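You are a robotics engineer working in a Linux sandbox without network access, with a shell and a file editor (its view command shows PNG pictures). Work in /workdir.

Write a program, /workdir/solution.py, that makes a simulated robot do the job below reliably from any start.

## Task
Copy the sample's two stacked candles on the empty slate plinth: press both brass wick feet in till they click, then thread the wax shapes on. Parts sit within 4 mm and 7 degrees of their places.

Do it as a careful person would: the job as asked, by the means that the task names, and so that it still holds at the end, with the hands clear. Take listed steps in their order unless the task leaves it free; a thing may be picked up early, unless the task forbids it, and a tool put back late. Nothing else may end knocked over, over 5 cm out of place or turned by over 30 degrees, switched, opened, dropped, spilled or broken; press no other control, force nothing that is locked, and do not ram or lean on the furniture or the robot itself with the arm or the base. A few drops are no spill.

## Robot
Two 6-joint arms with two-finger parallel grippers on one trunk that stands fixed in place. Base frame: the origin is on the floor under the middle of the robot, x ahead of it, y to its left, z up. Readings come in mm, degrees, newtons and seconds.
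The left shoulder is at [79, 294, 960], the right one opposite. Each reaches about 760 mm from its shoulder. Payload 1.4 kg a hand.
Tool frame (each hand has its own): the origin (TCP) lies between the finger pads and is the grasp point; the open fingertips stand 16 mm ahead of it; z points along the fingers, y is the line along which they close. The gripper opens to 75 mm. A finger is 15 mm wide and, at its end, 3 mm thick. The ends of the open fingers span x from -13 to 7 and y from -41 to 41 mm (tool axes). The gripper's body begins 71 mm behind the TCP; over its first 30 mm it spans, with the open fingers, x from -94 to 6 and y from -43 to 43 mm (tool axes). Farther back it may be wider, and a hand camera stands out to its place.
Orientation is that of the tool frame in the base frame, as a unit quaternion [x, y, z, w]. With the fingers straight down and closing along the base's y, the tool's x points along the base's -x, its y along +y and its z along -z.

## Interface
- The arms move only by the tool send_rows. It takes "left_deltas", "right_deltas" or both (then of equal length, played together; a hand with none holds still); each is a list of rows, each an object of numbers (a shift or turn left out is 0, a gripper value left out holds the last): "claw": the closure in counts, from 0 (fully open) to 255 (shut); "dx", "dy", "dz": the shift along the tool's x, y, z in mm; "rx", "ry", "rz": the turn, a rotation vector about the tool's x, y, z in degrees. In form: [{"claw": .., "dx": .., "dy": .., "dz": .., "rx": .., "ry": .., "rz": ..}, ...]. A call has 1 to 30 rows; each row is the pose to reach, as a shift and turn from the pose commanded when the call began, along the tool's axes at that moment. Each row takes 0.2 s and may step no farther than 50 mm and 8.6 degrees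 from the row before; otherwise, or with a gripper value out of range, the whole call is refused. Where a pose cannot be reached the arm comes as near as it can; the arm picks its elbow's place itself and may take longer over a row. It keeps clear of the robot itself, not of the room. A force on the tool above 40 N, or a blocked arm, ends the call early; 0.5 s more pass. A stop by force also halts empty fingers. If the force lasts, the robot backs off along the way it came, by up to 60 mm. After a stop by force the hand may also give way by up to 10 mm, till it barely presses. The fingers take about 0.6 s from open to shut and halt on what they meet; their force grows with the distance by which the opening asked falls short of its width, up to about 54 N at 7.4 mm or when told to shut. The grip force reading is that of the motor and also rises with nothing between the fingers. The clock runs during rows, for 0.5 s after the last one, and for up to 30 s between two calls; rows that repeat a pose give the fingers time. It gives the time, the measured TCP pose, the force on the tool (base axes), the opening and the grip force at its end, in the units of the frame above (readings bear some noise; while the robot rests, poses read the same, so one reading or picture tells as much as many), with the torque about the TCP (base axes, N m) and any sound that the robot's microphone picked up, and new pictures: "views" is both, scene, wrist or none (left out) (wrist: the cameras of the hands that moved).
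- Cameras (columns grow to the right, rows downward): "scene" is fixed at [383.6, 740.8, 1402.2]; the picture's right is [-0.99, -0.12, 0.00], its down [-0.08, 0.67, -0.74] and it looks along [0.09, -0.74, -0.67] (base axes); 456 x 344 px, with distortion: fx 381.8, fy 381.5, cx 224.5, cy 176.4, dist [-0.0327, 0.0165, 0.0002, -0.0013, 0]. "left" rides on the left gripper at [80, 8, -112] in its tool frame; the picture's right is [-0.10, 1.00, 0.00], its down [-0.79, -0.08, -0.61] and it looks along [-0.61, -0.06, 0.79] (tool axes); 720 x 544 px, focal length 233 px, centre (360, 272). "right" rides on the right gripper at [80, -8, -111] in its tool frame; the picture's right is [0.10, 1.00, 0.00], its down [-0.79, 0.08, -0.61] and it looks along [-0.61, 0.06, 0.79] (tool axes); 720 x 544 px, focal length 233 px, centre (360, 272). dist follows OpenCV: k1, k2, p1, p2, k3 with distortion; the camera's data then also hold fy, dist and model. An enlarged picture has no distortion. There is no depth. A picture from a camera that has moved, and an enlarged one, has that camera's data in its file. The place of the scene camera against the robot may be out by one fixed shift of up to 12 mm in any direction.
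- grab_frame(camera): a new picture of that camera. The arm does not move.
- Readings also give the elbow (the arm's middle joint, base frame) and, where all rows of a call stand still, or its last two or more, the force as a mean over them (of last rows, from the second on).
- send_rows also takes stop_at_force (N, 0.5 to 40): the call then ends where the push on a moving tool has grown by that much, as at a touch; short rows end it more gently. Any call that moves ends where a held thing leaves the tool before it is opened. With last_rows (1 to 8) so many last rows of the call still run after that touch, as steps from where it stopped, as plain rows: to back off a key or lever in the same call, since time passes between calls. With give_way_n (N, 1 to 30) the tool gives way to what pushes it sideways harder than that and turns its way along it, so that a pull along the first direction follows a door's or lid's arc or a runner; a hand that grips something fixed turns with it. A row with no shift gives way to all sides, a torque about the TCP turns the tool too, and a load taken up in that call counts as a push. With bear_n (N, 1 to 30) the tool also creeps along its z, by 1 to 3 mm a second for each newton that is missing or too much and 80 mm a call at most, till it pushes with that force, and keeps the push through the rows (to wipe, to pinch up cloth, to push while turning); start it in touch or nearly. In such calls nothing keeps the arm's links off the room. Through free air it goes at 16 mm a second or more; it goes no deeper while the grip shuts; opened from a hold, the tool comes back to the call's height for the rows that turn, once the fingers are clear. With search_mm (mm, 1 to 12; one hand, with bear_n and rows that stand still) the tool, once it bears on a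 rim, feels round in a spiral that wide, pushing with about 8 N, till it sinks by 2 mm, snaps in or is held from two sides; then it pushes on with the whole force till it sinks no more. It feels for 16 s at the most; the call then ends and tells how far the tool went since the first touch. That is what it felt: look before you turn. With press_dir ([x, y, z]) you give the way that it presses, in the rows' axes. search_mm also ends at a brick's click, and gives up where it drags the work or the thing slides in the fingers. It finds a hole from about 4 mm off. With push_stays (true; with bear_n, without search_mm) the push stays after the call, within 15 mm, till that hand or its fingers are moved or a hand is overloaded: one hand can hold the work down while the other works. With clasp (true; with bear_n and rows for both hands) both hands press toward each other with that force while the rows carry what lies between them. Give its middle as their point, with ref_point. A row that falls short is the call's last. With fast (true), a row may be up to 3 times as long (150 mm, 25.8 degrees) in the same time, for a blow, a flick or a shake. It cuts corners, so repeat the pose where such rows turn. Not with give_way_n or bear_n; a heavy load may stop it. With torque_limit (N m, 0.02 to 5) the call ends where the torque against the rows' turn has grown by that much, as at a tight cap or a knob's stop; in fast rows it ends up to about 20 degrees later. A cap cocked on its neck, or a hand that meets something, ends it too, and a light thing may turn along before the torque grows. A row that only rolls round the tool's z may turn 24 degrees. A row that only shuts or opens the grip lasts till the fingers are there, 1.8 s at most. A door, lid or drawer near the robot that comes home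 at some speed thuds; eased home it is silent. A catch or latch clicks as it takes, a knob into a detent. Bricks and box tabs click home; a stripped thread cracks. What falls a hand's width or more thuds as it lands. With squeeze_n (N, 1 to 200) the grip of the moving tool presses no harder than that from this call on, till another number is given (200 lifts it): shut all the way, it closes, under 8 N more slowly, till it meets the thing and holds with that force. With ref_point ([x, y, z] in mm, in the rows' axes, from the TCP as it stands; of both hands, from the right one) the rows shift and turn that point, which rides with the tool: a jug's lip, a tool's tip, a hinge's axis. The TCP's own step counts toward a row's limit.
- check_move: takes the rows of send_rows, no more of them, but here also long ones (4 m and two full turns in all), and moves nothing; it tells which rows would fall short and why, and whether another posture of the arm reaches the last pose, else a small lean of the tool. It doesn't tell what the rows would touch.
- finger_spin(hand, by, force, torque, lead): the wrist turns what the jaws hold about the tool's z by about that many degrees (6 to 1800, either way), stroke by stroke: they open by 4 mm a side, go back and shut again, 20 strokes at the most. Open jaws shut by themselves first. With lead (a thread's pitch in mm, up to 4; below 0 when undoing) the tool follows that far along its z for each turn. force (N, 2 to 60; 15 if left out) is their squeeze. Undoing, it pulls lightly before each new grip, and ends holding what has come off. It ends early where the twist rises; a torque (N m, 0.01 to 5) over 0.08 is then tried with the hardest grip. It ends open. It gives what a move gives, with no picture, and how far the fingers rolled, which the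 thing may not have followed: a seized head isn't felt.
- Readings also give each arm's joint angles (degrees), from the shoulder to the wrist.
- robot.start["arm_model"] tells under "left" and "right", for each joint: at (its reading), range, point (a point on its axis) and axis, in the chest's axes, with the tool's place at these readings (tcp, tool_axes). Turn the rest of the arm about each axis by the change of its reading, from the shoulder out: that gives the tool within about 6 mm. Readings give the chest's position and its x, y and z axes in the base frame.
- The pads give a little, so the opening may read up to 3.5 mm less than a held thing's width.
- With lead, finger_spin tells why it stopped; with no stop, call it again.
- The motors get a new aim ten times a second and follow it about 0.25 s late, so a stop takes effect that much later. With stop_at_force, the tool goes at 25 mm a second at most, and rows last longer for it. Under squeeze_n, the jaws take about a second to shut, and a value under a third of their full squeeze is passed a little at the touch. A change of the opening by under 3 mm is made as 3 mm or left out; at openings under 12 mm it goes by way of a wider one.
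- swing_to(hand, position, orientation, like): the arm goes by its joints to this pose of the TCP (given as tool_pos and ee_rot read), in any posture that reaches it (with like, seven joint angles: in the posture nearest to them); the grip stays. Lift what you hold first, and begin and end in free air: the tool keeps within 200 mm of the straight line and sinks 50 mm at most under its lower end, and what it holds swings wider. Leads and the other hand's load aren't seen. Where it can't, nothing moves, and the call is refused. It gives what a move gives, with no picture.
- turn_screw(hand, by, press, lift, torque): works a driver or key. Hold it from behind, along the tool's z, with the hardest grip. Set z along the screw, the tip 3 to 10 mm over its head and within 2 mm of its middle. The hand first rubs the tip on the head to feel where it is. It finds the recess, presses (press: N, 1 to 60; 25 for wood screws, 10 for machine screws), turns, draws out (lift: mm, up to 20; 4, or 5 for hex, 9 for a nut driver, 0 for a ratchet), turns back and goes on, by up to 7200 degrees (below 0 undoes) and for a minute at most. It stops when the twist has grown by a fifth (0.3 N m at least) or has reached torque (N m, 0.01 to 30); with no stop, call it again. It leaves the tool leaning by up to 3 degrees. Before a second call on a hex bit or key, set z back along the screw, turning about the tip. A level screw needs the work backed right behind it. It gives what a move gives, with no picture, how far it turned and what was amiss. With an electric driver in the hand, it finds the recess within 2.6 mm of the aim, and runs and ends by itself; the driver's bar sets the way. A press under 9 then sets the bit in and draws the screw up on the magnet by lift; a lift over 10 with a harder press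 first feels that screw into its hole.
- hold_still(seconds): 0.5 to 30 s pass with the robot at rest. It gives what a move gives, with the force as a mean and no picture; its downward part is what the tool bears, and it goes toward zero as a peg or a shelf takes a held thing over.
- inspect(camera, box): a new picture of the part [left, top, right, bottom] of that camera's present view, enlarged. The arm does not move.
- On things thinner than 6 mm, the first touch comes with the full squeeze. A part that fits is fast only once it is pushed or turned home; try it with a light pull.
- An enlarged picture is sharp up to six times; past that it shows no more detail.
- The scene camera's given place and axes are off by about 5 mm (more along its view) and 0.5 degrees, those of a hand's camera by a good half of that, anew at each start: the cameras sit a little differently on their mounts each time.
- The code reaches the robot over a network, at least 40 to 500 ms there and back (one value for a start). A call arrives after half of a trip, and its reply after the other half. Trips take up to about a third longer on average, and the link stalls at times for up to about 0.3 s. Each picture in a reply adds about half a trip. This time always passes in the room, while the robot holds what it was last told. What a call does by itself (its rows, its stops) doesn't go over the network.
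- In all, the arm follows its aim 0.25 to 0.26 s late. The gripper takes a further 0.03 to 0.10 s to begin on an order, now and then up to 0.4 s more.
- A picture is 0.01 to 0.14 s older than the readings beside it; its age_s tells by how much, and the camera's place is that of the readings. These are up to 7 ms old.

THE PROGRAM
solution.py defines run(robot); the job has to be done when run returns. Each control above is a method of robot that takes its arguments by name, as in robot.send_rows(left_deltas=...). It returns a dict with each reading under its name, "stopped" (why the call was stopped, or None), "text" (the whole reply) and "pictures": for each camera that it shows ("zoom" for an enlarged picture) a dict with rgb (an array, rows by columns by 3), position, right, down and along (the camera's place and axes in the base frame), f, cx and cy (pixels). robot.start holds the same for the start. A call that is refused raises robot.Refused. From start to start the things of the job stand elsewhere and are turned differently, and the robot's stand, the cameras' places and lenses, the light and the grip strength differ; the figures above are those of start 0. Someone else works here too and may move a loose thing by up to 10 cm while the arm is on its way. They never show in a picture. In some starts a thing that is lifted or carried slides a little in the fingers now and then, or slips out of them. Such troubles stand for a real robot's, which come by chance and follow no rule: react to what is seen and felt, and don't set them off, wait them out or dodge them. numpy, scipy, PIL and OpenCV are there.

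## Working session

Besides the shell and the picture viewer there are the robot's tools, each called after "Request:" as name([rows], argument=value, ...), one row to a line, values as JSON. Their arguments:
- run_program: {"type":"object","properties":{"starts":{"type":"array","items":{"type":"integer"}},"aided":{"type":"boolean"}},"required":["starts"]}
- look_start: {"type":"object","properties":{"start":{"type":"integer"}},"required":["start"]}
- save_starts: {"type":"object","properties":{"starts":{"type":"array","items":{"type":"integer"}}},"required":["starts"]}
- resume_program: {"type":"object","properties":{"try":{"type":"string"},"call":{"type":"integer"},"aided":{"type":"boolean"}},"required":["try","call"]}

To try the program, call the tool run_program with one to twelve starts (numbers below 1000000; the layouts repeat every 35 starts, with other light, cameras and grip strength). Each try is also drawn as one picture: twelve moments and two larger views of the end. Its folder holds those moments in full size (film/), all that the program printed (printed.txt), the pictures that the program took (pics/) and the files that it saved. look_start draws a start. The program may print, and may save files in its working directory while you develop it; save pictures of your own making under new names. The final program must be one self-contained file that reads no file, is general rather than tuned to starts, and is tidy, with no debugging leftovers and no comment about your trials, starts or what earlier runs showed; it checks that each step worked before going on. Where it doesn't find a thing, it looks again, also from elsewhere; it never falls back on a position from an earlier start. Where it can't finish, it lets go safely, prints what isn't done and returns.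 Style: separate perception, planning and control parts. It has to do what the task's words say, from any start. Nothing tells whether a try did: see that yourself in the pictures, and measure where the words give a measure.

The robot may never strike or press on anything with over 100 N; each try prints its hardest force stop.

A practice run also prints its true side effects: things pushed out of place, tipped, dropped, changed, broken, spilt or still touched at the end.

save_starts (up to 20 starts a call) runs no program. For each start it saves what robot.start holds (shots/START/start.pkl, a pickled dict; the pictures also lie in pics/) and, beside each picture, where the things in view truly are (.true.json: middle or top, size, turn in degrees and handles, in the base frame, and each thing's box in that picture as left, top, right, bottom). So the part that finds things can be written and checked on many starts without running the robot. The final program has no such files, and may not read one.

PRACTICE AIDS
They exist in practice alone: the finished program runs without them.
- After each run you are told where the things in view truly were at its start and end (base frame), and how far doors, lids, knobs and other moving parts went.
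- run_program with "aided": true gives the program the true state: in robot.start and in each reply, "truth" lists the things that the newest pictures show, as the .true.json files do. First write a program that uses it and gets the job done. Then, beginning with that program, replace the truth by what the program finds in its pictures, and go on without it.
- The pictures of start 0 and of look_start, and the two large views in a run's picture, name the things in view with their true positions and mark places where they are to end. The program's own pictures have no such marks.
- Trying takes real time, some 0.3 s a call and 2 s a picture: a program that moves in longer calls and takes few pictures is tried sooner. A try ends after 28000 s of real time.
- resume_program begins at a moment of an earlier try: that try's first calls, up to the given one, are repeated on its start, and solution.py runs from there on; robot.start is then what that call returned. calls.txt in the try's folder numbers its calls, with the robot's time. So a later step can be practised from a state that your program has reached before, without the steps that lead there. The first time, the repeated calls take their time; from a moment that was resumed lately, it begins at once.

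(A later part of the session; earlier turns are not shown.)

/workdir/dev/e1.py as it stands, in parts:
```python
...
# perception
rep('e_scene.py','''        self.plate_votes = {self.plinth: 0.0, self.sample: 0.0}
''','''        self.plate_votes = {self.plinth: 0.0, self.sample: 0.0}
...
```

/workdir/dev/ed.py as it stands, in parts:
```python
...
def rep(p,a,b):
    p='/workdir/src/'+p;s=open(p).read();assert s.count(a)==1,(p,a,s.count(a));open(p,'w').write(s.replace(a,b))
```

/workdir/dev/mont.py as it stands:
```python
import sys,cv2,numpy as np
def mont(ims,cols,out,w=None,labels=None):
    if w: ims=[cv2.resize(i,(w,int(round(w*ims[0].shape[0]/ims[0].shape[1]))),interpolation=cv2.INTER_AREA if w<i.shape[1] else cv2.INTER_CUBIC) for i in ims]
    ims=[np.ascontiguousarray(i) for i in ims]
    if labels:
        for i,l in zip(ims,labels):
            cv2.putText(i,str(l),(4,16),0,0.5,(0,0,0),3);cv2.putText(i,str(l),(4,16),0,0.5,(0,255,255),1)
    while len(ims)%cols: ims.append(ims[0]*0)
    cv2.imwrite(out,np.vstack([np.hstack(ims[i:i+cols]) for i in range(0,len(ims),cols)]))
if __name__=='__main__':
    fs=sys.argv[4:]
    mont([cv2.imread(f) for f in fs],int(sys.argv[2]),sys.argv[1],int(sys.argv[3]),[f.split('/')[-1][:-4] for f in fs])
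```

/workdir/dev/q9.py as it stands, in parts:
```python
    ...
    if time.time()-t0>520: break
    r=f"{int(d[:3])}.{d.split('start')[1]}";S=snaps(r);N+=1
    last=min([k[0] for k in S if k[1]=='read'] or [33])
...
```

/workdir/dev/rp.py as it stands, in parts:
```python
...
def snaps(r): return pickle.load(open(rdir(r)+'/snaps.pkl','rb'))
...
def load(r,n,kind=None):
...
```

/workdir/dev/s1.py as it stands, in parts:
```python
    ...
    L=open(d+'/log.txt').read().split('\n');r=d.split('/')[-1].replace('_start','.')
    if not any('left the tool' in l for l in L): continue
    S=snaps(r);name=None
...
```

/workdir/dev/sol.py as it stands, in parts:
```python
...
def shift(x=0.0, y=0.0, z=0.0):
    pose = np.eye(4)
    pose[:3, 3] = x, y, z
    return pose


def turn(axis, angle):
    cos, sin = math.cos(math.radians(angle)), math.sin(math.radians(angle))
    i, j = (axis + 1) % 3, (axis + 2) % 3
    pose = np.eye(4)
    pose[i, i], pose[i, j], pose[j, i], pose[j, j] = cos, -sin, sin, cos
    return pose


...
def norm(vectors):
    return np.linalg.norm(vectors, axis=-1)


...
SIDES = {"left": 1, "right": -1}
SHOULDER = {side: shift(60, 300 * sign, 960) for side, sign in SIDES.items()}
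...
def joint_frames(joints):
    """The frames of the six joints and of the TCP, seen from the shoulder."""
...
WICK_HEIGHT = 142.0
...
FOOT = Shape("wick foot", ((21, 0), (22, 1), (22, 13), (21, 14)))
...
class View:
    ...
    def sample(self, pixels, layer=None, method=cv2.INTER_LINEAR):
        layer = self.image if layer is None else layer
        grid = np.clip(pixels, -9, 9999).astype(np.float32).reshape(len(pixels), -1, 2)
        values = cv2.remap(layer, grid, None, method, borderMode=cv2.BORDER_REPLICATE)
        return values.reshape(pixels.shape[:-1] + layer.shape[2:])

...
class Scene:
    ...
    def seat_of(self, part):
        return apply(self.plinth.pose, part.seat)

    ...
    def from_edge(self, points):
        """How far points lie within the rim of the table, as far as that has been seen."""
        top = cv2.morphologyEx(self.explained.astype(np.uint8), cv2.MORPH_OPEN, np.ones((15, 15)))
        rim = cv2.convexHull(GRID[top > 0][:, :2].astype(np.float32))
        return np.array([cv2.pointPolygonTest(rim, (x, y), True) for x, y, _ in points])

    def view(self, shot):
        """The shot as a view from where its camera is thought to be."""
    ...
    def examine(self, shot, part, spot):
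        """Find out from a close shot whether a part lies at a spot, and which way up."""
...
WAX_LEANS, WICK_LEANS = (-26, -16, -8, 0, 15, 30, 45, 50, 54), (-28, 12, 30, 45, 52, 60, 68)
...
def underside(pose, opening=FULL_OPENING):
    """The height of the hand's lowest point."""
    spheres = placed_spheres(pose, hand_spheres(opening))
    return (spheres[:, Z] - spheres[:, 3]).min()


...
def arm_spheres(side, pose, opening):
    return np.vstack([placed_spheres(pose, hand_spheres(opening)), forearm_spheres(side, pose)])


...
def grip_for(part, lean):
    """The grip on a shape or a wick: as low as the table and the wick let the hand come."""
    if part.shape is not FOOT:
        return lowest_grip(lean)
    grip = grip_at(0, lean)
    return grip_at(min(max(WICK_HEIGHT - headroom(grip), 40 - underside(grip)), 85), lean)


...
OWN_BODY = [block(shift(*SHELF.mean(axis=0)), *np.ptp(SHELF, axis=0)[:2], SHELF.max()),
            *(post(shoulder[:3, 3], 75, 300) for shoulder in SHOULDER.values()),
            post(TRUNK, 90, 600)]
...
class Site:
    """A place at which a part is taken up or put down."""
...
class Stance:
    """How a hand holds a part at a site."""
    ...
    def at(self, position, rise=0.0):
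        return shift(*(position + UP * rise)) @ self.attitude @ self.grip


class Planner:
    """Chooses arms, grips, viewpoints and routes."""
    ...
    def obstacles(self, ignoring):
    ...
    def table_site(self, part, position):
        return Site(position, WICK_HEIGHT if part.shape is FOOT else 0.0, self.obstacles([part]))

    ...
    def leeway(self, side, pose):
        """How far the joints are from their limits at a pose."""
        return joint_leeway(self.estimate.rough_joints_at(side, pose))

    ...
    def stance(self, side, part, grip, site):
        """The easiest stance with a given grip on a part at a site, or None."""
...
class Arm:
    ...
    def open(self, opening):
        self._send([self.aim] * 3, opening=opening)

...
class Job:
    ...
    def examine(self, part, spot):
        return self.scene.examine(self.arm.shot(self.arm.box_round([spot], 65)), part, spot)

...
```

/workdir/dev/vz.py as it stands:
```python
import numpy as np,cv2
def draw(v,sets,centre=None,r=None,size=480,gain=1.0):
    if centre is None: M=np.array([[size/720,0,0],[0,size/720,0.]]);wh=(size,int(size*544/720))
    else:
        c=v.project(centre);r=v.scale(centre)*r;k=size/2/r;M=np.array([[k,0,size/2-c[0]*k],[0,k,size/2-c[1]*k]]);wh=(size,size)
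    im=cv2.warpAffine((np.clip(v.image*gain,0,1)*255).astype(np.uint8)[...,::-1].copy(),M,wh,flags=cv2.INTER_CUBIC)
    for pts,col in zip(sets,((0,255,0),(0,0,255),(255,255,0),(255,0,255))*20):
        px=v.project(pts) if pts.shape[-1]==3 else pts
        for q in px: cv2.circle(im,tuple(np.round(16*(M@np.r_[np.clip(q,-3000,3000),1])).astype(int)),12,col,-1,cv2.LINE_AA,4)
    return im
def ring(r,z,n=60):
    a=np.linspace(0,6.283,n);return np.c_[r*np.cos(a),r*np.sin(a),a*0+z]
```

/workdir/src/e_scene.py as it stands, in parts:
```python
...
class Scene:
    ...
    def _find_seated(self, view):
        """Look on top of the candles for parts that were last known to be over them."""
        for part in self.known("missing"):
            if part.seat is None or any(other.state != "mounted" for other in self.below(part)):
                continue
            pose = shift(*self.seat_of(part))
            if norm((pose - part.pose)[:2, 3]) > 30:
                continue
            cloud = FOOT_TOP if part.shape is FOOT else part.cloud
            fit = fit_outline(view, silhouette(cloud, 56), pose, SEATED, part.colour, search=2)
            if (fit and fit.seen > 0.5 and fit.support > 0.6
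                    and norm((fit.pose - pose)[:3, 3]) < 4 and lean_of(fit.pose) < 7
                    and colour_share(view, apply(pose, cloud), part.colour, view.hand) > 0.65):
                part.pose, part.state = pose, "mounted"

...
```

```bash
cd /workdir/dev && sed -n '/^  78 /,/^  88 /p' ../runs/039_start99/log.txt | cut -c1-170; cat > q11.py <<'E'
from rp import *
ims=[];lab=[]
for r,n in [a.split(':') for a in sys.argv[1:]]:
    sc,sh,_=load(r,int(n));ims.append(draw(sc.view(sh),[]));lab.append(f'{r}:{n}')
mont(ims,min(3,len(ims)),'/workdir/a.png',labels=lab)
E
python3 q11.py 39.99:77 39.99:78 39.99:89 39.99:67 39.106:545 39.106:551
```

```text
  78  225.5   examine #78 footed wick at [482.4 -13.3] True fallen (array([482.5, -13.5, 760.3]), 0) true [([480.0, 178.0, 811.0], 0), ([479.0, -9.0, 831.0], 0)]
  80  232.5   settle 1 [0.8 0.2 3.5]
  83  235.9   settle 2 [0.1 0.4 1.6]
  84  237.4   settle 1 [0.1 0.1 1.2]
  86  239.6   close 0.0
  86  239.6 SETBACK the footed wick is not in the hand
  87  240.6   close 0.0
  89  242.3   look #89 right f233 n=1 P 0.1s
  94  264.9   look #94 left f233 n=11 P 0.3s
  95  264.9   examine #95 footed wick at [523.5 -13.3] True fallen (array([516.5, -10.9, 739.5]), 90) true [([480.0, 178.0, 811.0], 0), ([576.0, -11.0, 762.0], 90)]
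  95  264.9   plan [516.5 -10.9] left h-4 ease 0.57 lean 71.7 tcp [-5.7  7.1] y 0.0 roll 0.0 via None 0.4s
  97  271.3   look #97 left f233 n=9 P 0.3s
  98  271.3   examine #98 footed wick at [516.5 -10.9] True fallen (array([516.9, -11. , 738.9]), 90) true [([480.0, 178.0, 811.0], 0), ([576.0, -11.0, 762.0], 90)]
 100  277.7   settle 1 [ 1.1 -0.7  2.7]
 102  280.2   settle 1 [ 0.8 -0.8  2.4]
 104  282.6   settle 2 [-0.1 -0.4  0.1]
 106  285.1   close 42.9
 106  285.1   inland [240.7] None
 108  287.8   close 42.9
 108  287.8   rest [530.  50. 740.] h0 tilt 54 ease 0.70 0.1s
 110  294.0   grip #110 w 42.9 was lean 71.4 tcp [-4.8  6.5] y 0.0 roll 0.0 now lean 71.9 tcp [-5.6  6.9] y -0.0 roll -0.3
 113  298.9   settle 3 [-0.2  0.2 -0.7]
 114  298.9   grip #114 w 42.9 was lean 71.9 tcp [-5.2  6.9] y 0.0 roll 0.0 now lean 71.5 tcp [-5.5  7. ] y -0.1 roll -0.0
 115  301.8   let go [ 0.2  0.  -0.3]
 118  306.0   look #118 left f529 n=2 0.1s cream saucer:standing>missing@[567.8 -48.6]
 119  306.0   look #119 left f233 n=2 0.1s
 121  311.1   look #121 left f233 n=9 P 0.3s
 122  311.1   examine #122 footed wick at [512.1  51.5] True standing (array([515.3,  50.3, 740. ]), 0) true [([480.0, 178.0, 811.0], 0), ([511.0, 54.0, 811.0], 0)]
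 123  311.1   look #123 left f233 n=10 P 0.4s
 124  311.1   examine #124 cream saucer at [ 559. -106.] True standing (array([ 559. , -105.9,  740. ]), 0) true [([556.0, -102.0, 751.0], 0)]
 124  311.1   plan [515.6  50.3] right h40 ease 1.00 lean 30.0 tcp [-3.  72.4] y 0.0 roll 0.0 via None 0.3s
 129  336.9   look #129 right f233 n=5 0.2s
 131  340.5   settle 1 [ 1.4 -2.6 -3.4]
 133  342.1   look #133 right f878 n=1 0.1s
 135  344.7   settle 2 [ 1.2 -0.7  1.4]
 137  347.1   settle 2 [ 0.2 -0.5  0.3]
 139  349.4   close 1.9
 139  349.4   inland [236.9] None
 140  351.1   stance h-30 low 0 ease 0.92
 142  356.5   grip #142 w 1.9 was lean 30.0 tcp [-2.8 72.4] y 0.0 roll 0.0 now lean 29.8 tcp [-2.6 72.3] y 0.2 roll -0.2
 143  356.5   look #143 right f556 n=5 P 0.2s
 146  362.4   grip #146 w 1.9 was lean 29.8 tcp [-2.7 72.3] y 0.0 roll 0.0 now lean 30.0 tcp [-2.5 72. ] y 0.1 roll 0.0
 147  362.4   look #147 right f366 n=7 P 0.2s
 148  364.8   settle 1 [ 0.  -0.1  1. ]
 149  366.5   over [-0.3 -0.6  1. ]
 150  370.2    HEARD snap None
 150  370.2   let go [-0.5 -0.1  0.3]
 153  374.0   look #153 right f663 n=3 P 0.1s footed wick:missing>mounted@[ 429.7 -147.8]
 153  374.0 ==  footed wick
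 153  374.0   plan [484.8 173.9] left h-10 ease 0.99 lean 30.0 tcp [-3.  72.4] y 0.0 roll 0.0 via None 0.4s
 158  394.0   look #158 left f233 n=8 P 0.2s
 160  397.9   settle 1 [-0.6 -1.6  2.5]
 162  399.4   look #162 left f862 n=1 0.1s
 164  402.0   settle 2 [-0.7 -1.  -0.5]
 166  404.4   settle 2 [ 0.3 -1.1  0.1]
 168  406.7   close 1.9
 168  406.7   inland [202.7] None
 169  408.4   stance h-40 low 1 ease 1.00
 169  408.4 PROVOKED footed wick [ 434.6    7.7 1021.7]
 171  412.7    HEARD thud None
 171  412.7 SETBACK dropped
 173  414.7   close 0.0
 175  416.4   look #175 left f233 n=10 P 0.3s
 177  420.3   look #177 left f233 n=10 P 0.3s
 178  420.3   examine #178 footed wick at [468.8 110.4] True standing (array([472.4, 112.4, 740. ]), 0) true [([468.0, 117.0, 811.0], 0), ([427.0, -144.0, 826.0], 0)]
 178  420.3   plan [472.4 112.4] left h-20 ease 1.00 lean 45.0 tcp [-4.2 54.1] y 0.0 roll 0.0 via None 0.4s
 180  428.3   look #180 left f233 n=10 P 0.3s
 182  433.0   settle 1 [ 0.1 -1.4  2.7]
 184  434.7   look #184 left f755 n=1 0.1s
 185  436.5   settle 1 [-0.3 -0.2  2. ]
 188  439.9   settle 3 [ 0.5 -0.4  0.3]
 190  442.2   close 1.9
 190  442.2   inland [191.4] None
 191  443.9   stance h-40 low 0 ease 1.00
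 193  447.3   grip #193 w 1.9 was lean 45.0 tcp [-4.2 54. ] y 0.0 roll 0.0 now lean 44.7 tcp [-3.9 54.8] y -0.1 roll 0.1
 194  447.3   look #194 left f728 n=4 P 0.2s
 197  454.2   grip #197 w 1.9 was lean 44.7 tcp [-4.1 54.8] y 0.0 roll 0.0 now lean 45.1 tcp [-4.  54.7] y -0.1 roll 0.2
 198  454.2   look #198 left f540 n=2 P 0.2s
 205  462.2   settle 7 [ 0.2  0.5 -1. ]
 206  463.9   over [-1.4  1.1  2.8]
 207  468.1   over [-1.3  0.2  0.7]
 208  471.8    HEARD snap None
 208  471.8   let go [-1.1  0.6  0.2]
 211  475.9   look #211 left f643 n=4 P 0.2s footed wick:missing>mounted@[439.3 -44.8]
 211  475.9 ==  red disc
 211  475.9   plan [ 375.8 -540.5] right h-60 ease 0.98 lean -16.0 tcp [ 1.7 18.1] y 0.0 roll 0.0 via None 0.6s
 215  494.0   look #215 right f233 n=2 0.1s
 217  498.3   settle 1 [ 1.7 -0.8  2.9]
 219  499.4   look #219 right f831 n=1 0.1s
 221  502.0   settle 2 [ 0.7 -0.8  1. ]
 223  504.4   settle 2 [ 0.3 -0.1  0.5]
 225  507.4   close 53.1
 225  507.4   inland [98.] [60. 90.]
 226  512.0   stance h-60 low 0 ease 0.91
 228  517.0   grip #228 w 53.1 was lean -16.1 tcp [ 1.5 16.7] y 0.0 roll 0.0 now lean -16.3 tcp [ 1.2 16.2] y 0.0 roll -0.2
 229  517.0   look #229 right f529 n=3 P 0.1s
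 232  520.4   grip #232 w 53.1 was lean -16.3 tcp [ 1.4 16.2] y 0.0 roll 0.0 now lean -16.2 tcp [ 1.2 16.2] y 0.0 roll -0.2
 233  520.4   look #233 right f610 n=3 P 0.1s
 235  523.7   settle 2 [ 0.2 -0.3 -0.5]
 236  525.8   over [ 0.6 -0.2  1.3]
 237  531.5   let go [ 0.6 -0.9  0.9]
 240  535.6   look #240 right f813 n=2 P 0.1s red disc:missing>mounted@[ 429.5 -148.5]
 240  535.6 ==  teal disc
 240  535.6   plan [326.5  -3.1] right h30 ease 0.19 lean -16.0 tcp [ 1.7 18.1] y 0.0 roll 0.0 via None 0.7s
 242  542.1   look #242 right f233 n=6 P 0.2s
 244  546.4   settle 1 [2.2 0.7 2.1]
 246  547.5   look #246 right f826 n=1 0.1s
 249  551.1   settle 3 [-0.1 -0.7 -1.1]
 251  553.5   settle 2 [ 0.7 -0.6 -0.8]
 253  556.6   close 53.4
 253  556.6   inland [52.1] None
 254  558.3   stance h130 low 0 ease 0.90
 256  564.7   grip #256 w 53.4 was lean -16.1 tcp [ 1.5 16.5] y 0.0 roll 0.0 now lean -16.1 tcp [ 1.  16.4] y -0.0 roll 0.1
 257  564.7   look #257 right f566 n=3 P 0.1s
 260  568.1   grip #260 w 53.4 was lean -16.1 tcp [ 1.2 16.4] y 0.0 roll 0.0 now lean -16.1 tcp [ 1.  16.4] y -0.0 roll 0.1
 261  568.1   look #261 right f657 n=2 P 0.1s
 266  574.1   settle 5 [0.1 0.1 0.1]
 267  576.3   over [0.3 0.4 2.9]
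 268  582.0   let go [0.3 1.4 4.4]
 271  586.2   look #271 right f822 n=1 P 0.1s teal disc:missing>mounted@[439.2 -45.2]
 271  586.2 ==  cream rosette
 271  586.2   plan [350.9 113.4] right h-40 ease 0.90 lean -16.0 tcp [ 1.7 18.1] y 0.0 roll 0.0 via None 0.5s
 274  596.8   look #274 right f233 n=4 0.1s
 276  601.0   settle 1 [0.5 1.5 0.9]
 278  602.1   look #278 right f883 n=1 0.1s
 280  604.7   settle 2 [-0.7 -0.  -1.8]
 284  608.8   settle 4 [-0.3  0.4  0.4]
 286  611.8   close 46.1
 286  611.8   inland [74.5] None
 287  613.7   stance h-60 low 0 ease 0.91
 289  618.6   grip #289 w 46.1 was lean -16.2 tcp [ 0.9 18.6] y 0.0 roll 0.0 now lean -17.7 tcp [ 1.5 19.2] y -0.2 roll 1.4
 290  618.6   look #290 right f542 n=3 P 0.1s
 291  618.6   flutes -5.8 true -5.6 0
 291  618.6   aligned h-67 ease 0.91 off -0 seat 0.2
 294  622.7   grip #294 w 46.1 was lean -17.7 tcp [ 1.2 19.2] y 0.0 roll 0.0 now lean -17.9 tcp [ 1.5 19.2] y -0.2 roll 1.5
 295  622.7   look #295 right f606 n=3 P 0.1s
 298  626.8   settle 3 [ 0.2 -0.2 -0. ]
 299  629.0   over [ 0.3 -0.   0.7]
 300  634.1   let go [ 0.7 -0.6  1.5]
 303  637.9   look #303 right f802 n=2 P 0.1s cream rosette:missing>mounted@[ 429.6 -148.2]
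 304  637.9   flutes 0.2 true 1.1 0
 304  637.9 ==  orange ball
 304  637.9   plan [ 589.6 -410.5] right h-120 ease 0.88 lean -16.0 tcp [ 1.7 18.1] y 0.0 roll 0.0 via None 0.4s
 306  643.9   look #306 right f233 n=6 P 0.2s
 308  648.1   settle 1 [-0.1  1.8  3.3]
 310  649.2   look #310 right f953 n=1 0.1s
 312  651.8   settle 2 [ 1.2 -0.1  2. ]
 314  654.0   settle 2 [ 0.5 -0.2 -0.1]
 316  657.3   close 36.5
 316  657.3   inland [287.8] None
 317  659.0   stance h130 low 0 ease 0.90
 321  673.5   grip #321 w 36.5 was lean -15.9 tcp [ 1.9 17. ] y 0.0 roll 0.0 now lean -16.6 tcp [ 1.7 16.4] y -0.0 roll 0.2
 322  673.5   look #322 right f573 n=3 P 0.1s
 325  677.0   grip #325 w 36.5 was lean -16.6 tcp [ 1.8 16.4] y 0.0 roll 0.0 now lean -16.6 tcp [ 1.7 16.4] y -0.0 roll 0.3
 326  677.0   look #326 right f657 n=2 P 0.1s
 331  682.9   settle 5 [-0.1  0.2  0.7]
 332  685.0   over [0.7 1.2 5.2]
 333  688.8   over [ 0.2  0.5 -0.8]
 334  693.9   let go [1.3 1.5 5.3]
 337  697.8   look #337 right f843 n=1 P 0.1s orange ball:missing>mounted@[439.1 -44.8]
 337  697.8 ==  green saucer
 337  697.8   plan [ 561.6 -237.2] right h-80 ease 0.91 lean -16.0 tcp [ 1.7 18.1] y 0.0 roll 0.0 via None 0.5s
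 340  710.1   look #340 right f233 n=7 P 0.2s
 342  714.3   settle 1 [0.9 1.7 2.7]
 344  715.4   look #344 right f862 n=1 0.1s
 345  717.2   settle 1 [0.4 0.3 2. ]
 347  719.5   settle 2 [-0. -0. -1.]
 349  723.4   close 48.0
 349  723.4   inland [288.] None
 350  725.1   stance h-60 low 0 ease 0.91
 352  730.1   grip #352 w 48.0 was lean -15.9 tcp [ 1.8 19. ] y 0.0 roll 0.0 now lean -16.5 tcp [ 1.4 18.9] y 0.1 roll -0.3
 353  730.1   look #353 right f539 n=3 P 0.1s
 356  733.5   grip #356 w 48.0 was lean -16.5 tcp [ 1.6 18.9] y 0.0 roll 0.0 now lean -16.3 tcp [ 1.4 18.9] y 0.0 roll -0.3
 357  733.5   look #357 right f617 n=3 P 0.1s
 360  737.8   settle 3 [-0.1 -0.6 -0.8]
 361  739.9   over [ 0.  -0.6  0.5]
 362  744.2   let go [ 0.5 -0.9  0.6]
 365  747.9   look #365 right f730 n=4 P 0.1s green saucer:missing>mounted@[ 429.2 -147.9]
 365  747.9 ==  purple rosette
 365  747.9   plan [ 477.1 -261.4] right h10 ease 0.98 lean 15.0 tcp [-1.6 18.1] y 0.0 roll 0.0 via None 0.5s
 367  753.6   look #367 right f233 n=4 P 0.2s
 369  757.8   settle 1 [0.8 1.9 1.8]
 371  758.9   look #371 right f822 n=1 0.1s
 373  761.5   settle 2 [0.5 1.8 0.9]
 375  763.8   settle 2 [0.4 0.8 0.3]
 377  766.8   close 46.1
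 377  766.8   inland [199.3] None
 378  768.5   stance h30 low 5 ease 0.99
 380  772.9   grip #380 w 46.1 was lean 15.0 tcp [-2.7 16.2] y 0.0 roll 0.0 now lean 15.0 tcp [-2.8 16.4] y 0.1 roll 0.2
 381  772.9   look #381 right f563 n=2 P 0.1s
 382  772.9   flutes 3.4 true 4.3 0
 382  772.9   aligned h36 ease 1.00 off 0 seat -0.2
 385  777.0   grip #385 w 46.1 was lean 15.0 tcp [-2.7 16.4] y 0.0 roll 0.0 now lean 15.1 tcp [-2.7 16.3] y 0.1 roll 0.1
 386  777.0   look #386 right f628 n=2 P 0.1s
 393  784.8   settle 7 [-0.8 -0.   3.1]
 394  786.9   over [-0.5 -0.   3.7]
 395  790.6   let go [-0.9 -0.2  9.8]
 398  794.1   look #398 right f621 n=2 P 0.1s purple rosette:missing>mounted@[438.8 -44.5]
 399  794.1   flutes -3.2 true -2.5 0
 399  794.1   TWIST 3.2 left h-40 low 0 ease 1.00 lean 30.0 tcp [-3.  18.1] y 0.0 roll 0.0 0.6s
 404  817.1   look #404 left f575 n=4 P 0.1s
 408  825.2   settle 3 [0.6 0.4 1. ]
 410  828.9   close 45.1
 411  831.4   let go [ 1.6 -0.5 -0.9]
 414  834.8   look #414 left f534 n=3 P 0.2s purple rosette:missing>mounted@[438.9 -44.6]
 414  834.8 ==  purple rosette
 415  834.8   flutes -0.8 true -0.4 0
 415  834.8 ==  yellow disc
 415  834.8   plan [367.2 252.1] right h100 ease 0.94 lean 45.0 tcp [-4.2 17.1] y 0.0 roll 0.0 via None 0.4s
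 420  858.9   look #420 right f233 n=1 0.1s
 422  864.3   settle 1 [ 2.9 -2.1  0.5]
 424  865.5   look #424 right f787 n=1 0.1s
 426  868.1   settle 2 [ 1.7 -0.2 -0.1]
 428  870.3   settle 2 [0.3 0.6 0.4]
 430  874.1   close 52.5
 430  874.1   inland [90.3] [ 90. -90.]
 431  878.9   stance h90 low 0 ease 0.88
 433  885.1   grip #433 w 52.5 was lean 45.0 tcp [-4.3 14.4] y 0.0 roll 0.0 now lean 44.7 tcp [-3.7 15. ] y 0.1 roll -0.1
 434  885.1   look #434 right f631 n=3 P 0.1s
 437  889.3   grip #437 w 52.5 was lean 44.7 tcp [-4. 15.] y 0.0 roll 0.0 now lean 44.7 tcp [-3.7 15. ] y 0.0 roll -0.1
 438  889.3   look #438 right f746 n=1 P 0.1s
 445  897.2   settle 7 [-1.4 -0.2 -1.4]
 446  899.3   over [1.8 0.1 4.1]
 447  902.8   let go [ 0.6 -1.6  2.5]
 450  906.3   look #450 right f516 n=3 P 0.1s
 451  906.3   look #451 right f233 n=4 P 0.1s
 453  910.5   look #453 right f233 n=4 P 0.1s yellow disc:missing>mounted@[ 429.  -148.4]
 453  910.5 ==  cream saucer
 453  910.5   plan [ 559.3 -108.4] right h50 ease 0.96 lean 15.0 tcp [-1.6 18.1] y 0.0 roll 0.0 via None 0.5s
 455  916.4   look #455 right f233 n=4 P 0.1s
 457  920.5   settle 1 [-2.   1.   1.5]
 459  921.7   look #459 right f835 n=1 0.1s
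 461  924.3   settle 2 [0.4 1.5 2. ]
 463  926.5   settle 2 [0.1 0.9 0.7]
 465  929.6   close 48.6
 465  929.6   inland [282.5] None
 466  931.3   stance h30 low 0 ease 1.00
 466  931.3 PROVOKED cream saucer [451.2 -52.6 943.6]
 468  936.0    HEARD thud None
 468  936.0 SETBACK dropped
 470  941.2   close 0.0
 472  943.0   look #472 right f233 n=3 P 0.1s
 473  943.0   examine #473 cream saucer at [ 573.9 -112.9] True standing (array([ 572.2, -113. ,  740. ]), 0) true [([570.0, -107.0, 751.0], 180)]
 473  943.0   plan [ 572.2 -113. ] right h50 ease 0.95 lean 30.0 tcp [-3.  18.1] y 0.0 roll 0.0 via None 0.4s
 475  948.0   look #475 right f233 n=4 P 0.1s
 477  952.7   settle 1 [ 1.5 -0.7  3.8]
 479  953.8   look #479 right f818 n=1 0.1s
 481  956.5   settle 2 [ 0.7 -0.2  0.6]
 482  957.8   settle 1 [0.6 0.3 1.5]
 484  960.8   close 49.0
 484  960.8   inland [295.9] None
 485  962.6   stance h40 low 0 ease 0.98
 487  968.1   grip #487 w 49.0 was lean 29.9 tcp [-3.4 17.5] y 0.0 roll 0.0 now lean 29.7 tcp [-4.  18.1] y 0.1 roll -0.2
 488  968.1   look #488 right f505 n=2 P 0.1s
 491  971.9   grip #491 w 49.0 was lean 29.7 tcp [-3.7 18.1] y 0.0 roll 0.0 now lean 29.8 tcp [-3.9 18.1] y 0.1 roll -0.3
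 492  971.9   look #492 right f511 n=2 P 0.1s
 494  975.1   settle 2 [ 0.5 -0.2  0.8]
 495  977.3   over [ 0.1 -0.5  2. ]
 496  980.4   let go [-0.4 -1.1  1.9]
 499  984.0   look #499 right f539 n=3 P 0.1s cream saucer:missing>mounted@[438.7 -44.9]
 499  984.0 ==  pink rosette
 499  984.0   plan [ 368.3 -250.5] right h-70 ease 0.90 lean 15.0 tcp [-1.6 18.1] y 0.0 roll 0.0 via None 0.5s
 501  991.3   look #501 right f233 n=4 P 0.1s
 503  995.4   settle 1 [ 1.6 -0.1  3. ]
 505  996.5   look #505 right f828 n=2 0.1s
 507  999.1   settle 2 [ 1.1 -0.2  1.2]
 508 1000.5   settle 1 [ 0.3 -0.1  0.2]
 510 1003.7   close 46.1
 510 1003.7   inland [92.2] [90.  0.]
 511 1007.9   stance h20 low 0 ease 1.00
 511 1007.9 PROVOKED pink rosette [ 430.1 -158.6  942.6]
 513 1013.1    HEARD thud None
 513 1013.1 SETBACK dropped
 514 1017.5    HEARD thud None
 515 1018.4   close 0.0
 517 1020.1   look #517 right f233 n=4 P 0.1s
 519 1025.3   look #519 right f233 n=2 P 0.1s
 521 1032.1   look #521 right f233 n=4 P 0.1s
 523 1036.1   look #523 right f233 n=4 P 0.1s
 525 1041.5   look #525 right f233 n=3 P 0.1s
 527 1047.7   look #527 right f233 n=3 P 0.1s
 529 1054.5   look #529 right f233 n=3 P 0.1s
 531 1060.7   look #531 right f233 n=3 P 0.1s
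 533 1065.9   look #533 right f233 n=3 P 0.1s
 535 1071.7   look #535 right f233 n=2 0.1s
 537 1078.3   look #537 right f233 n=0 0.1s
 541 1092.7   look #541 left f233 n=3 P 0.1s
 543 1099.1   look #543 left f233 n=4 P 0.2s sample:standing>standing@[803.  -41.2]
 545 1105.8   look #545 left f233 n=3 P 0.1s sample:standing>standing@[807.3 -42.5]
 547 1112.0   look #547 left f233 n=4 P 0.1s
 549 1117.2   look #549 left f233 n=2 P 0.1s
 551 1123.2   look #551 left f233 n=2 0.1s
 553 1129.7   look #553 left f233 n=0 0.0s
 558 1146.5   look #558 right f233 n=2 P 0.1s
 560 1151.8   look #560 right f233 n=2 P 0.1s
 562 1156.8   look #562 right f233 n=3 P 0.1s
 564 1162.6   look #564 right f233 n=3 P 0.1s
 566 1168.2   look #566 right f233 n=2 P 0.1s
 569 1176.9   look #569 right f233 n=3 P 0.1s
 571 1181.7   look #571 right f233 n=3 P 0.1s
 573 1185.3   look #573 right f233 n=3 P 0.1s
 575 1189.7   look #575 right f233 n=2 0.1s
 580 1210.8   look #580 left f233 n=2 P 0.1s
 582 1213.5   look #582 left f233 n=4 P 0.1s
 584 1216.8   look #584 left f233 n=2 0.1s
 586 1222.2   look #586 left f233 n=1 P 0.1s
 588 1225.5   look #588 left f233 n=4 P 0.1s
 590 1229.3   look #590 left f233 n=3 P 0.1s
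 592 1235.0   look #592 left f233 n=2 0.1s
 594 1238.8   look #594 left f233 n=0 0.0s
 596 1243.3   look #596 left f233 n=2 0.1s
 598 1249.2 RESULT BAD pink rosette [ -322.5 -2215.2  -841. ] tilt 180; pink rosette turned; blue cone [ 212.5  273.8 -119. ] tilt 0; red ball [ -45.5 -279.8 -115. ] tilt
```

View /workdir/a.png

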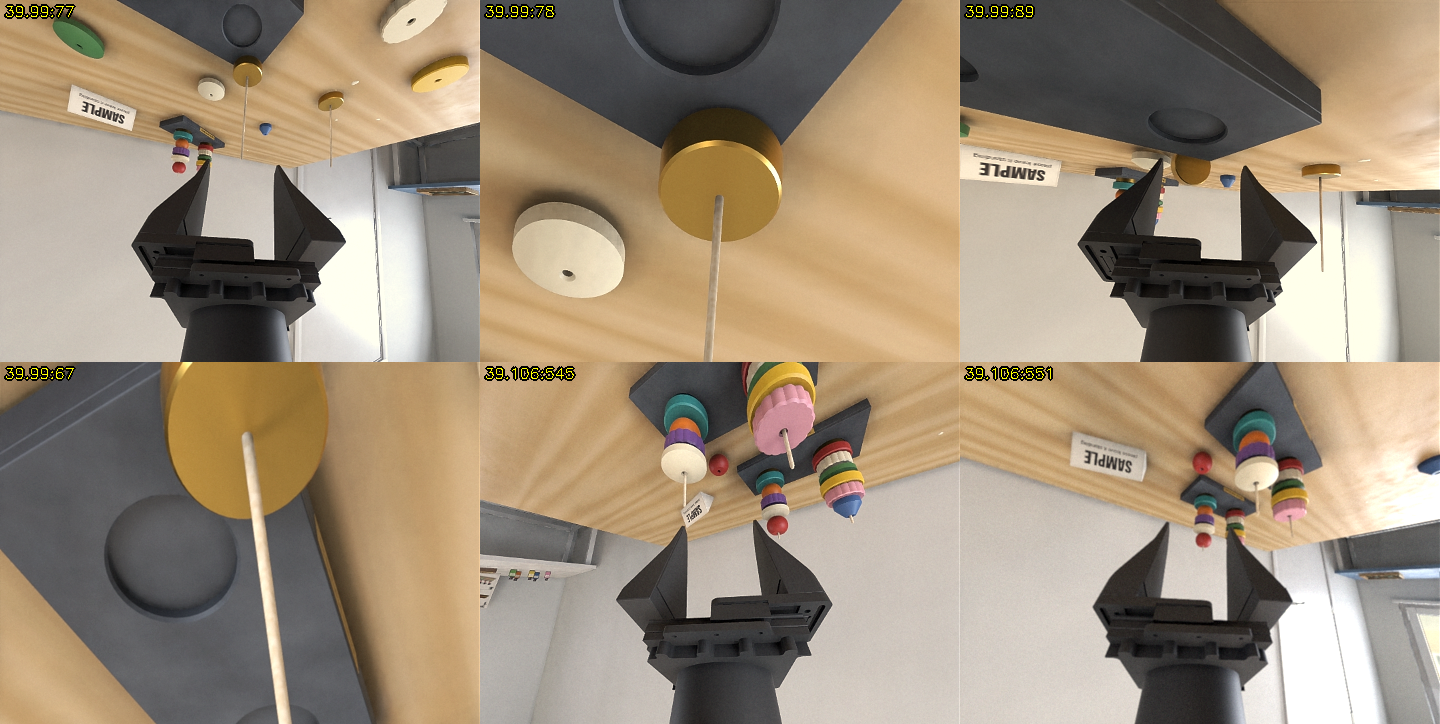

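```bash
cd /workdir/dev && cat > q12.py <<'E'
from rp import *
import sol,time
sc,sh,(p,spot)=load('39.106',546,'examine');sc.examine(sh,p,spot);pl=Planner(sc)
site=pl.table_site(p,p.position)
print(sc.sample.position,sc.plinth.position)
res=[]
for side,lean,h in product(SIDES,(0,15,30,38,45,50,54,58,62),range(0,360,5)):
    g=grip_for(p,lean);s=Stance(side,g,56,turn(Z,h),0,45);pose=s.at(p.position)
    lw=min(pl.leeway(side,pose),pl.leeway(side,s.at(p.position,45)))
    if lw>0:
        gaps=[[ (d(S[:,:3])-S[:,3]).min() for d in site.obstacles] for S in (arm_spheres(side,pose,56),arm_spheres(side,pose,48))]
        res.append((round(min(gaps[0]),1),round(min(gaps[1]),1),int(np.argmin(gaps[0]))-len(gaps[0]),side,lean,h,round(lw),round(underside(g),1)))
for r in sorted(res,reverse=True)[:10]: print(r)
E
python3 q12.py
cat > q13.py <<'E'
# how often is a part, moved by 45-100 mm, out of reach of every grip?
from rp import *
import sol,time,random
runs=[os.path.basename(os.path.dirname(d)) for d in sorted(glob.glob('/workdir/runs/03[3-9]_*/snaps.pkl'))][::-1]
runs=runs[int(sys.argv[1])::2];t0=time.time();N=0;R=random.Random(int(sys.argv[1]));bad=[];L=set()
for d in runs:
    st=int(d.split('start')[1])
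    if st%35 in L: continue
    L.add(st%35)
    if time.time()-t0>420: break
    r=f"{int(d[:3])}.{st}";S=snaps(r)
    k=[k for k in sorted(S) if k[1]=='observe' and k[0]>max(k[0] for k in S if k[1]=='read')][0]
    sc=load(r,k[0],'observe')[0];pl=Planner(sc)
    if any(t.state!='standing' for t in sc.things): continue
    for p in sc.wicks+sorted(sc.wax,key=lambda p:p.seat[2]):
        p0=p.position;obs=pl.obstacles([p])
        for i in range(8):
            a=R.random()*6.283;q=p0+R.uniform(45,100)*np.array([math.cos(a),math.sin(a),0])
            if min(o(q[None])[0] for o in obs)<p.shape.radius+10 or sc.from_edge([q])[0]<40: continue
            N+=1;site=Site(q,WICK_HEIGHT*(p.shape is FOOT),obs)
            if not any(pl.stance(s,p,grip_for(p,l),site) for l in sorted(WICK_LEANS if p.shape is FOOT else WAX_LEANS,key=lambda l:abs(l-30)) for s in SIDES):
                bad.append((r,p.name,q));print(r,p.name,p0.round(),q.round(),'gap',round(min(o(q[None])[0] for o in obs)-p.shape.radius),'free' if any(pl.stance(s,p,grip_for(p,l),Site(q,site.wick,OWN_BODY)) for l in WAX_LEANS for s in SIDES) else 'REACH')
        p.pose,p.state=shift(*sc.seat_of(p)),'mounted'
print(N,len(bad))
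E
export OMP_NUM_THREADS=1; (python3 q13.py 0 & python3 q13.py 1; wait)
```

```text
[758.40234143 161.49888828 740.        ] [581.32861906 109.31971583 740.        ]
(np.float64(4.3), np.float64(6.8), -18, 'right', 58, 55, 10, np.float64(-5.5))
(np.float64(4.0), np.float64(5.9), -18, 'right', 62, 65, 0, np.float64(-16.6))
(np.float64(2.9), np.float64(5.9), -18, 'right', 62, 60, 11, np.float64(-16.6))
(np.float64(2.3), np.float64(5.5), -18, 'right', 62, 55, 18, np.float64(-16.6))
(np.float64(0.4), np.float64(4.4), -11, 'right', 58, 50, 15, np.float64(-5.5))
(np.float64(0.2), np.float64(4.2), -11, 'right', 62, 50, 23, np.float64(-16.6))
(np.float64(0.2), np.float64(4.2), -11, 'right', 54, 50, 4, np.float64(3.0))
(np.float64(0.0), np.float64(0.0), -17, 'right', 62, 45, 26, np.float64(-16.6))
(np.float64(0.0), np.float64(0.0), -17, 'right', 62, 40, 28, np.float64(-16.6))
(np.float64(0.0), np.float64(0.0), -17, 'right', 62, 35, 29, np.float64(-16.6))Traceback (most recent call last):
  File "/workdir/dev/q13.py", line 23, in <module>
    p.pose,p.state=shift(*sc.seat_of(p)),'mounted'
                          ~~~~~~~~~~^^^
  File "/workdir/dev/sol.py", line 1000, in seat_of
    return apply(self.plinth.pose, part.seat)
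  File "/workdir/dev/sol.py", line 68, in apply
    return np.asarray(points) @ pose[:3, :3].T + pose[:3, 3]
           ~~~~~~~~~~~~~~~~~~~^~~~~~~~~~~~~~~~
ValueError: matmul: Input operand 0 does not have enough dimensions (has 0, gufunc core with signature (n?,k),(k,m?)->(n?,m?) requires 1)
Traceback (most recent call last):
  File "/workdir/dev/q13.py", line 23, in <module>
    p.pose,p.state=shift(*sc.seat_of(p)),'mounted'
                          ~~~~~~~~~~^^^
  File "/workdir/dev/sol.py", line 1000, in seat_of
    return apply(self.plinth.pose, part.seat)
  File "/workdir/dev/sol.py", line 68, in apply
    return np.asarray(points) @ pose[:3, :3].T + pose[:3, 3]
           ~~~~~~~~~~~~~~~~~~~^~~~~~~~~~~~~~~~
ValueError: matmul: Input operand 0 does not have enough dimensions (has 0, gufunc core with signature (n?,k),(k,m?)->(n?,m?) requires 1)
```

```bash
cd /workdir/dev && sed -i "s/^    for p in sc.wicks+sorted/    pl.assign_sockets()\n    for p in sc.wicks+sorted/" q13.py; export OMP_NUM_THREADS=1; (python3 q13.py 0 & python3 q13.py 1; wait)
```

```text
39.106 red ball [680. -51. 740.] [642. -13. 740.] gap 11 free
35.92 blue cone [699. 293. 740.] [776. 306. 740.] gap 32 REACH
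34.83 footed wick [699.  46. 740.] [769.  45. 740.] gap 41 REACH
33.69 green saucer [ 703. -237.  740.] [ 762. -219.  740.] gap 18 REACH
33.69 purple rosette [ 588. -274.  740.] [ 595. -179.  740.] gap 11 free
33.69 red ball [ 691. -400.  740.] [ 775. -393.  740.] gap 122 REACH
1688 6
39.107 red ball [ 579. -121.  740.] [564. -40. 740.] gap 15 free
38.104 teal disc [696.  14. 740.] [730. -27. 740.] gap 32 REACH
38.104 teal disc [696.  14. 740.] [732. -17. 740.] gap 27 REACH
38.104 teal disc [696.  14. 740.] [744. -35. 740.] gap 19 REACH
38.104 green saucer [ 704. -240.  740.] [ 767. -268.  740.] gap 17 REACH
35.93 teal disc [673. 539. 740.] [751. 549. 740.] gap 121 REACH
35.93 teal disc [673. 539. 740.] [708. 619. 740.] gap 169 REACH
35.93 teal disc [673. 539. 740.] [752. 556. 740.] gap 127 REACH
33.80 blue cone [643.  26. 740.] [723. -16. 740.] gap 93 REACH
1852 9
```

```bash
cd /workdir/dev && cat > q14.py <<'E'
from rp import *
import re
rows=[]
for f in sorted(glob.glob('/workdir/runs/0[23][0-9]_*/snaps.pkl')):
    d=os.path.basename(os.path.dirname(f));r=f"{int(d[:3])}.{d.split('start')[1]}"
    L=open(f.replace('snaps.pkl','log.txt')).read().split('\n');name=None
    for i,l in enumerate(L):
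        if '==  ' in l: name=l.split('==  ')[1]
        nat='HEARD' in l and 'left the tool' in l and 'PROVOKED' not in L[i-1]
        if nat or 'PROVOKED' in l:
            n=int(l.split()[0]);S=snaps(r)
            ks=[k for k in sorted(S) if k[0]>n and k[1]=='observe']
            if not ks: continue
            D=S[ks[0]];tcp=(SHOULDER[D['side']]@joint_frames(D['joints'])[-1])[:3,3]
            tr=None
            for k in ks[:12]:
                c=[t for t in S[k]['truth'] or [] if t['name'].replace(' wax','')==name and t['centre'][2]!=826]
                if c: tr=min(c,key=lambda t:norm(np.array(t['centre'][:2])-tcp[:2]));break
            rows.append((nat,round(tcp[2]-740),name.split()[1],round(norm(np.array(tr['centre'][:2])-tcp[:2])) if tr else 9999,tr and tr['tilt'],r))
for nat in (1,0):
    print('natural' if nat else 'provoked')
    for sh in ('disc','rosette','saucer','ball','cone'):
        print(' ',sh,' '.join(f'h{h}:{d}/{t}' for n,h,s,d,t,r in sorted(rows,key=lambda x:x[1]) if n==nat and s==sh))
E
python3 q14.py
```

```text
natural
  disc h57:14/0 h65:4/0 h68:8/0 h109:22/0 h114:18/0 h173:4/0 h197:38/0 h201:69/180 h205:17/0 h206:14/0 h206:8/0 h208:43/0 h210:37/0 h215:71/0
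  rosette h60:1/0 h64:9/0 h67:5/0 h78:3/0 h79:1/0 h81:27/0 h187:95/180 h189:53/0 h203:36/0 h203:40/0 h204:9/0 h204:28/0 h204:40/0 h207:24/0 h208:7/0 h212:108/180 h217:51/180 h221:38/0
  saucer h60:3/0 h66:11/0 h112:173/0 h203:37/0 h206:75/180 h207:11/180 h215:28/180
  ball h62:41/70 h63:11/0 h65:70/180 h193:133/123 h195:4/64 h196:32/0 h196:97/57 h199:264/0 h213:106/70 h223:38/70
  cone h205:22/0 h211:22/0 h212:7/0 h213:21/0
provoked
  disc h202:15/0 h206:133/180 h207:45/0
  rosette h191:82/180 h202:59/180 h203:50/180 h204:82/93 h204:45/0 h205:2232/180 h206:69/0 h208:66/0 h211:66/0 h216:101/0
  saucer h200:2339/90 h203:139/0 h203:5/0 h204:95/180 h207:137/180 h208:106/0 h208:107/180 h209:97/0 h213:138/180 h217:244/180 h219:143/180
  ball h202:119/180 h203:36/0 h207:118/0 h207:144/96 h208:96/180 h209:120/0 h209:29/0 h209:118/0 h210:1524/96 h212:108/0 h212:82/180 h214:2201/134 h215:269/0 h219:88/180 h220:1325/109 h221:191/0
  cone h205:44/0 h206:97/0 h206:157/0 h206:28/0 h207:102/0 h210:126/0 h211:88/0 h217:36/0 h227:86/0 h229:64/0
```

```bash
cd /workdir/dev && cat > e2.py <<'E'
from ed import *
rep('e_scene.py','''for parts that were last known to be over them."""''','''for parts that were last known to be on or over them."""''')
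rep('e_scene.py','''            if norm((pose - part.pose)[:2, 3]) > 30:
''','''            if norm((pose - part.pose)[:2, 3]) > 30 and (pose - part.pose)[Z, 3] > 5:
''')
E
grep -n "norm((pose - part.pose)" ../src/e_scene.py; python3 e2.py && ./build.sh w.py; grep -n "norm((pose - part.pose)" ../src/e_scene.py; grep -c PROVOKED ../solution.py
```

```text
413:            if norm((pose - part.pose)[:2, 3]) > 30:
413:            if norm((pose - part.pose)[:2, 3]) > 30 and (pose - part.pose)[Z, 3] > 5:
0
```

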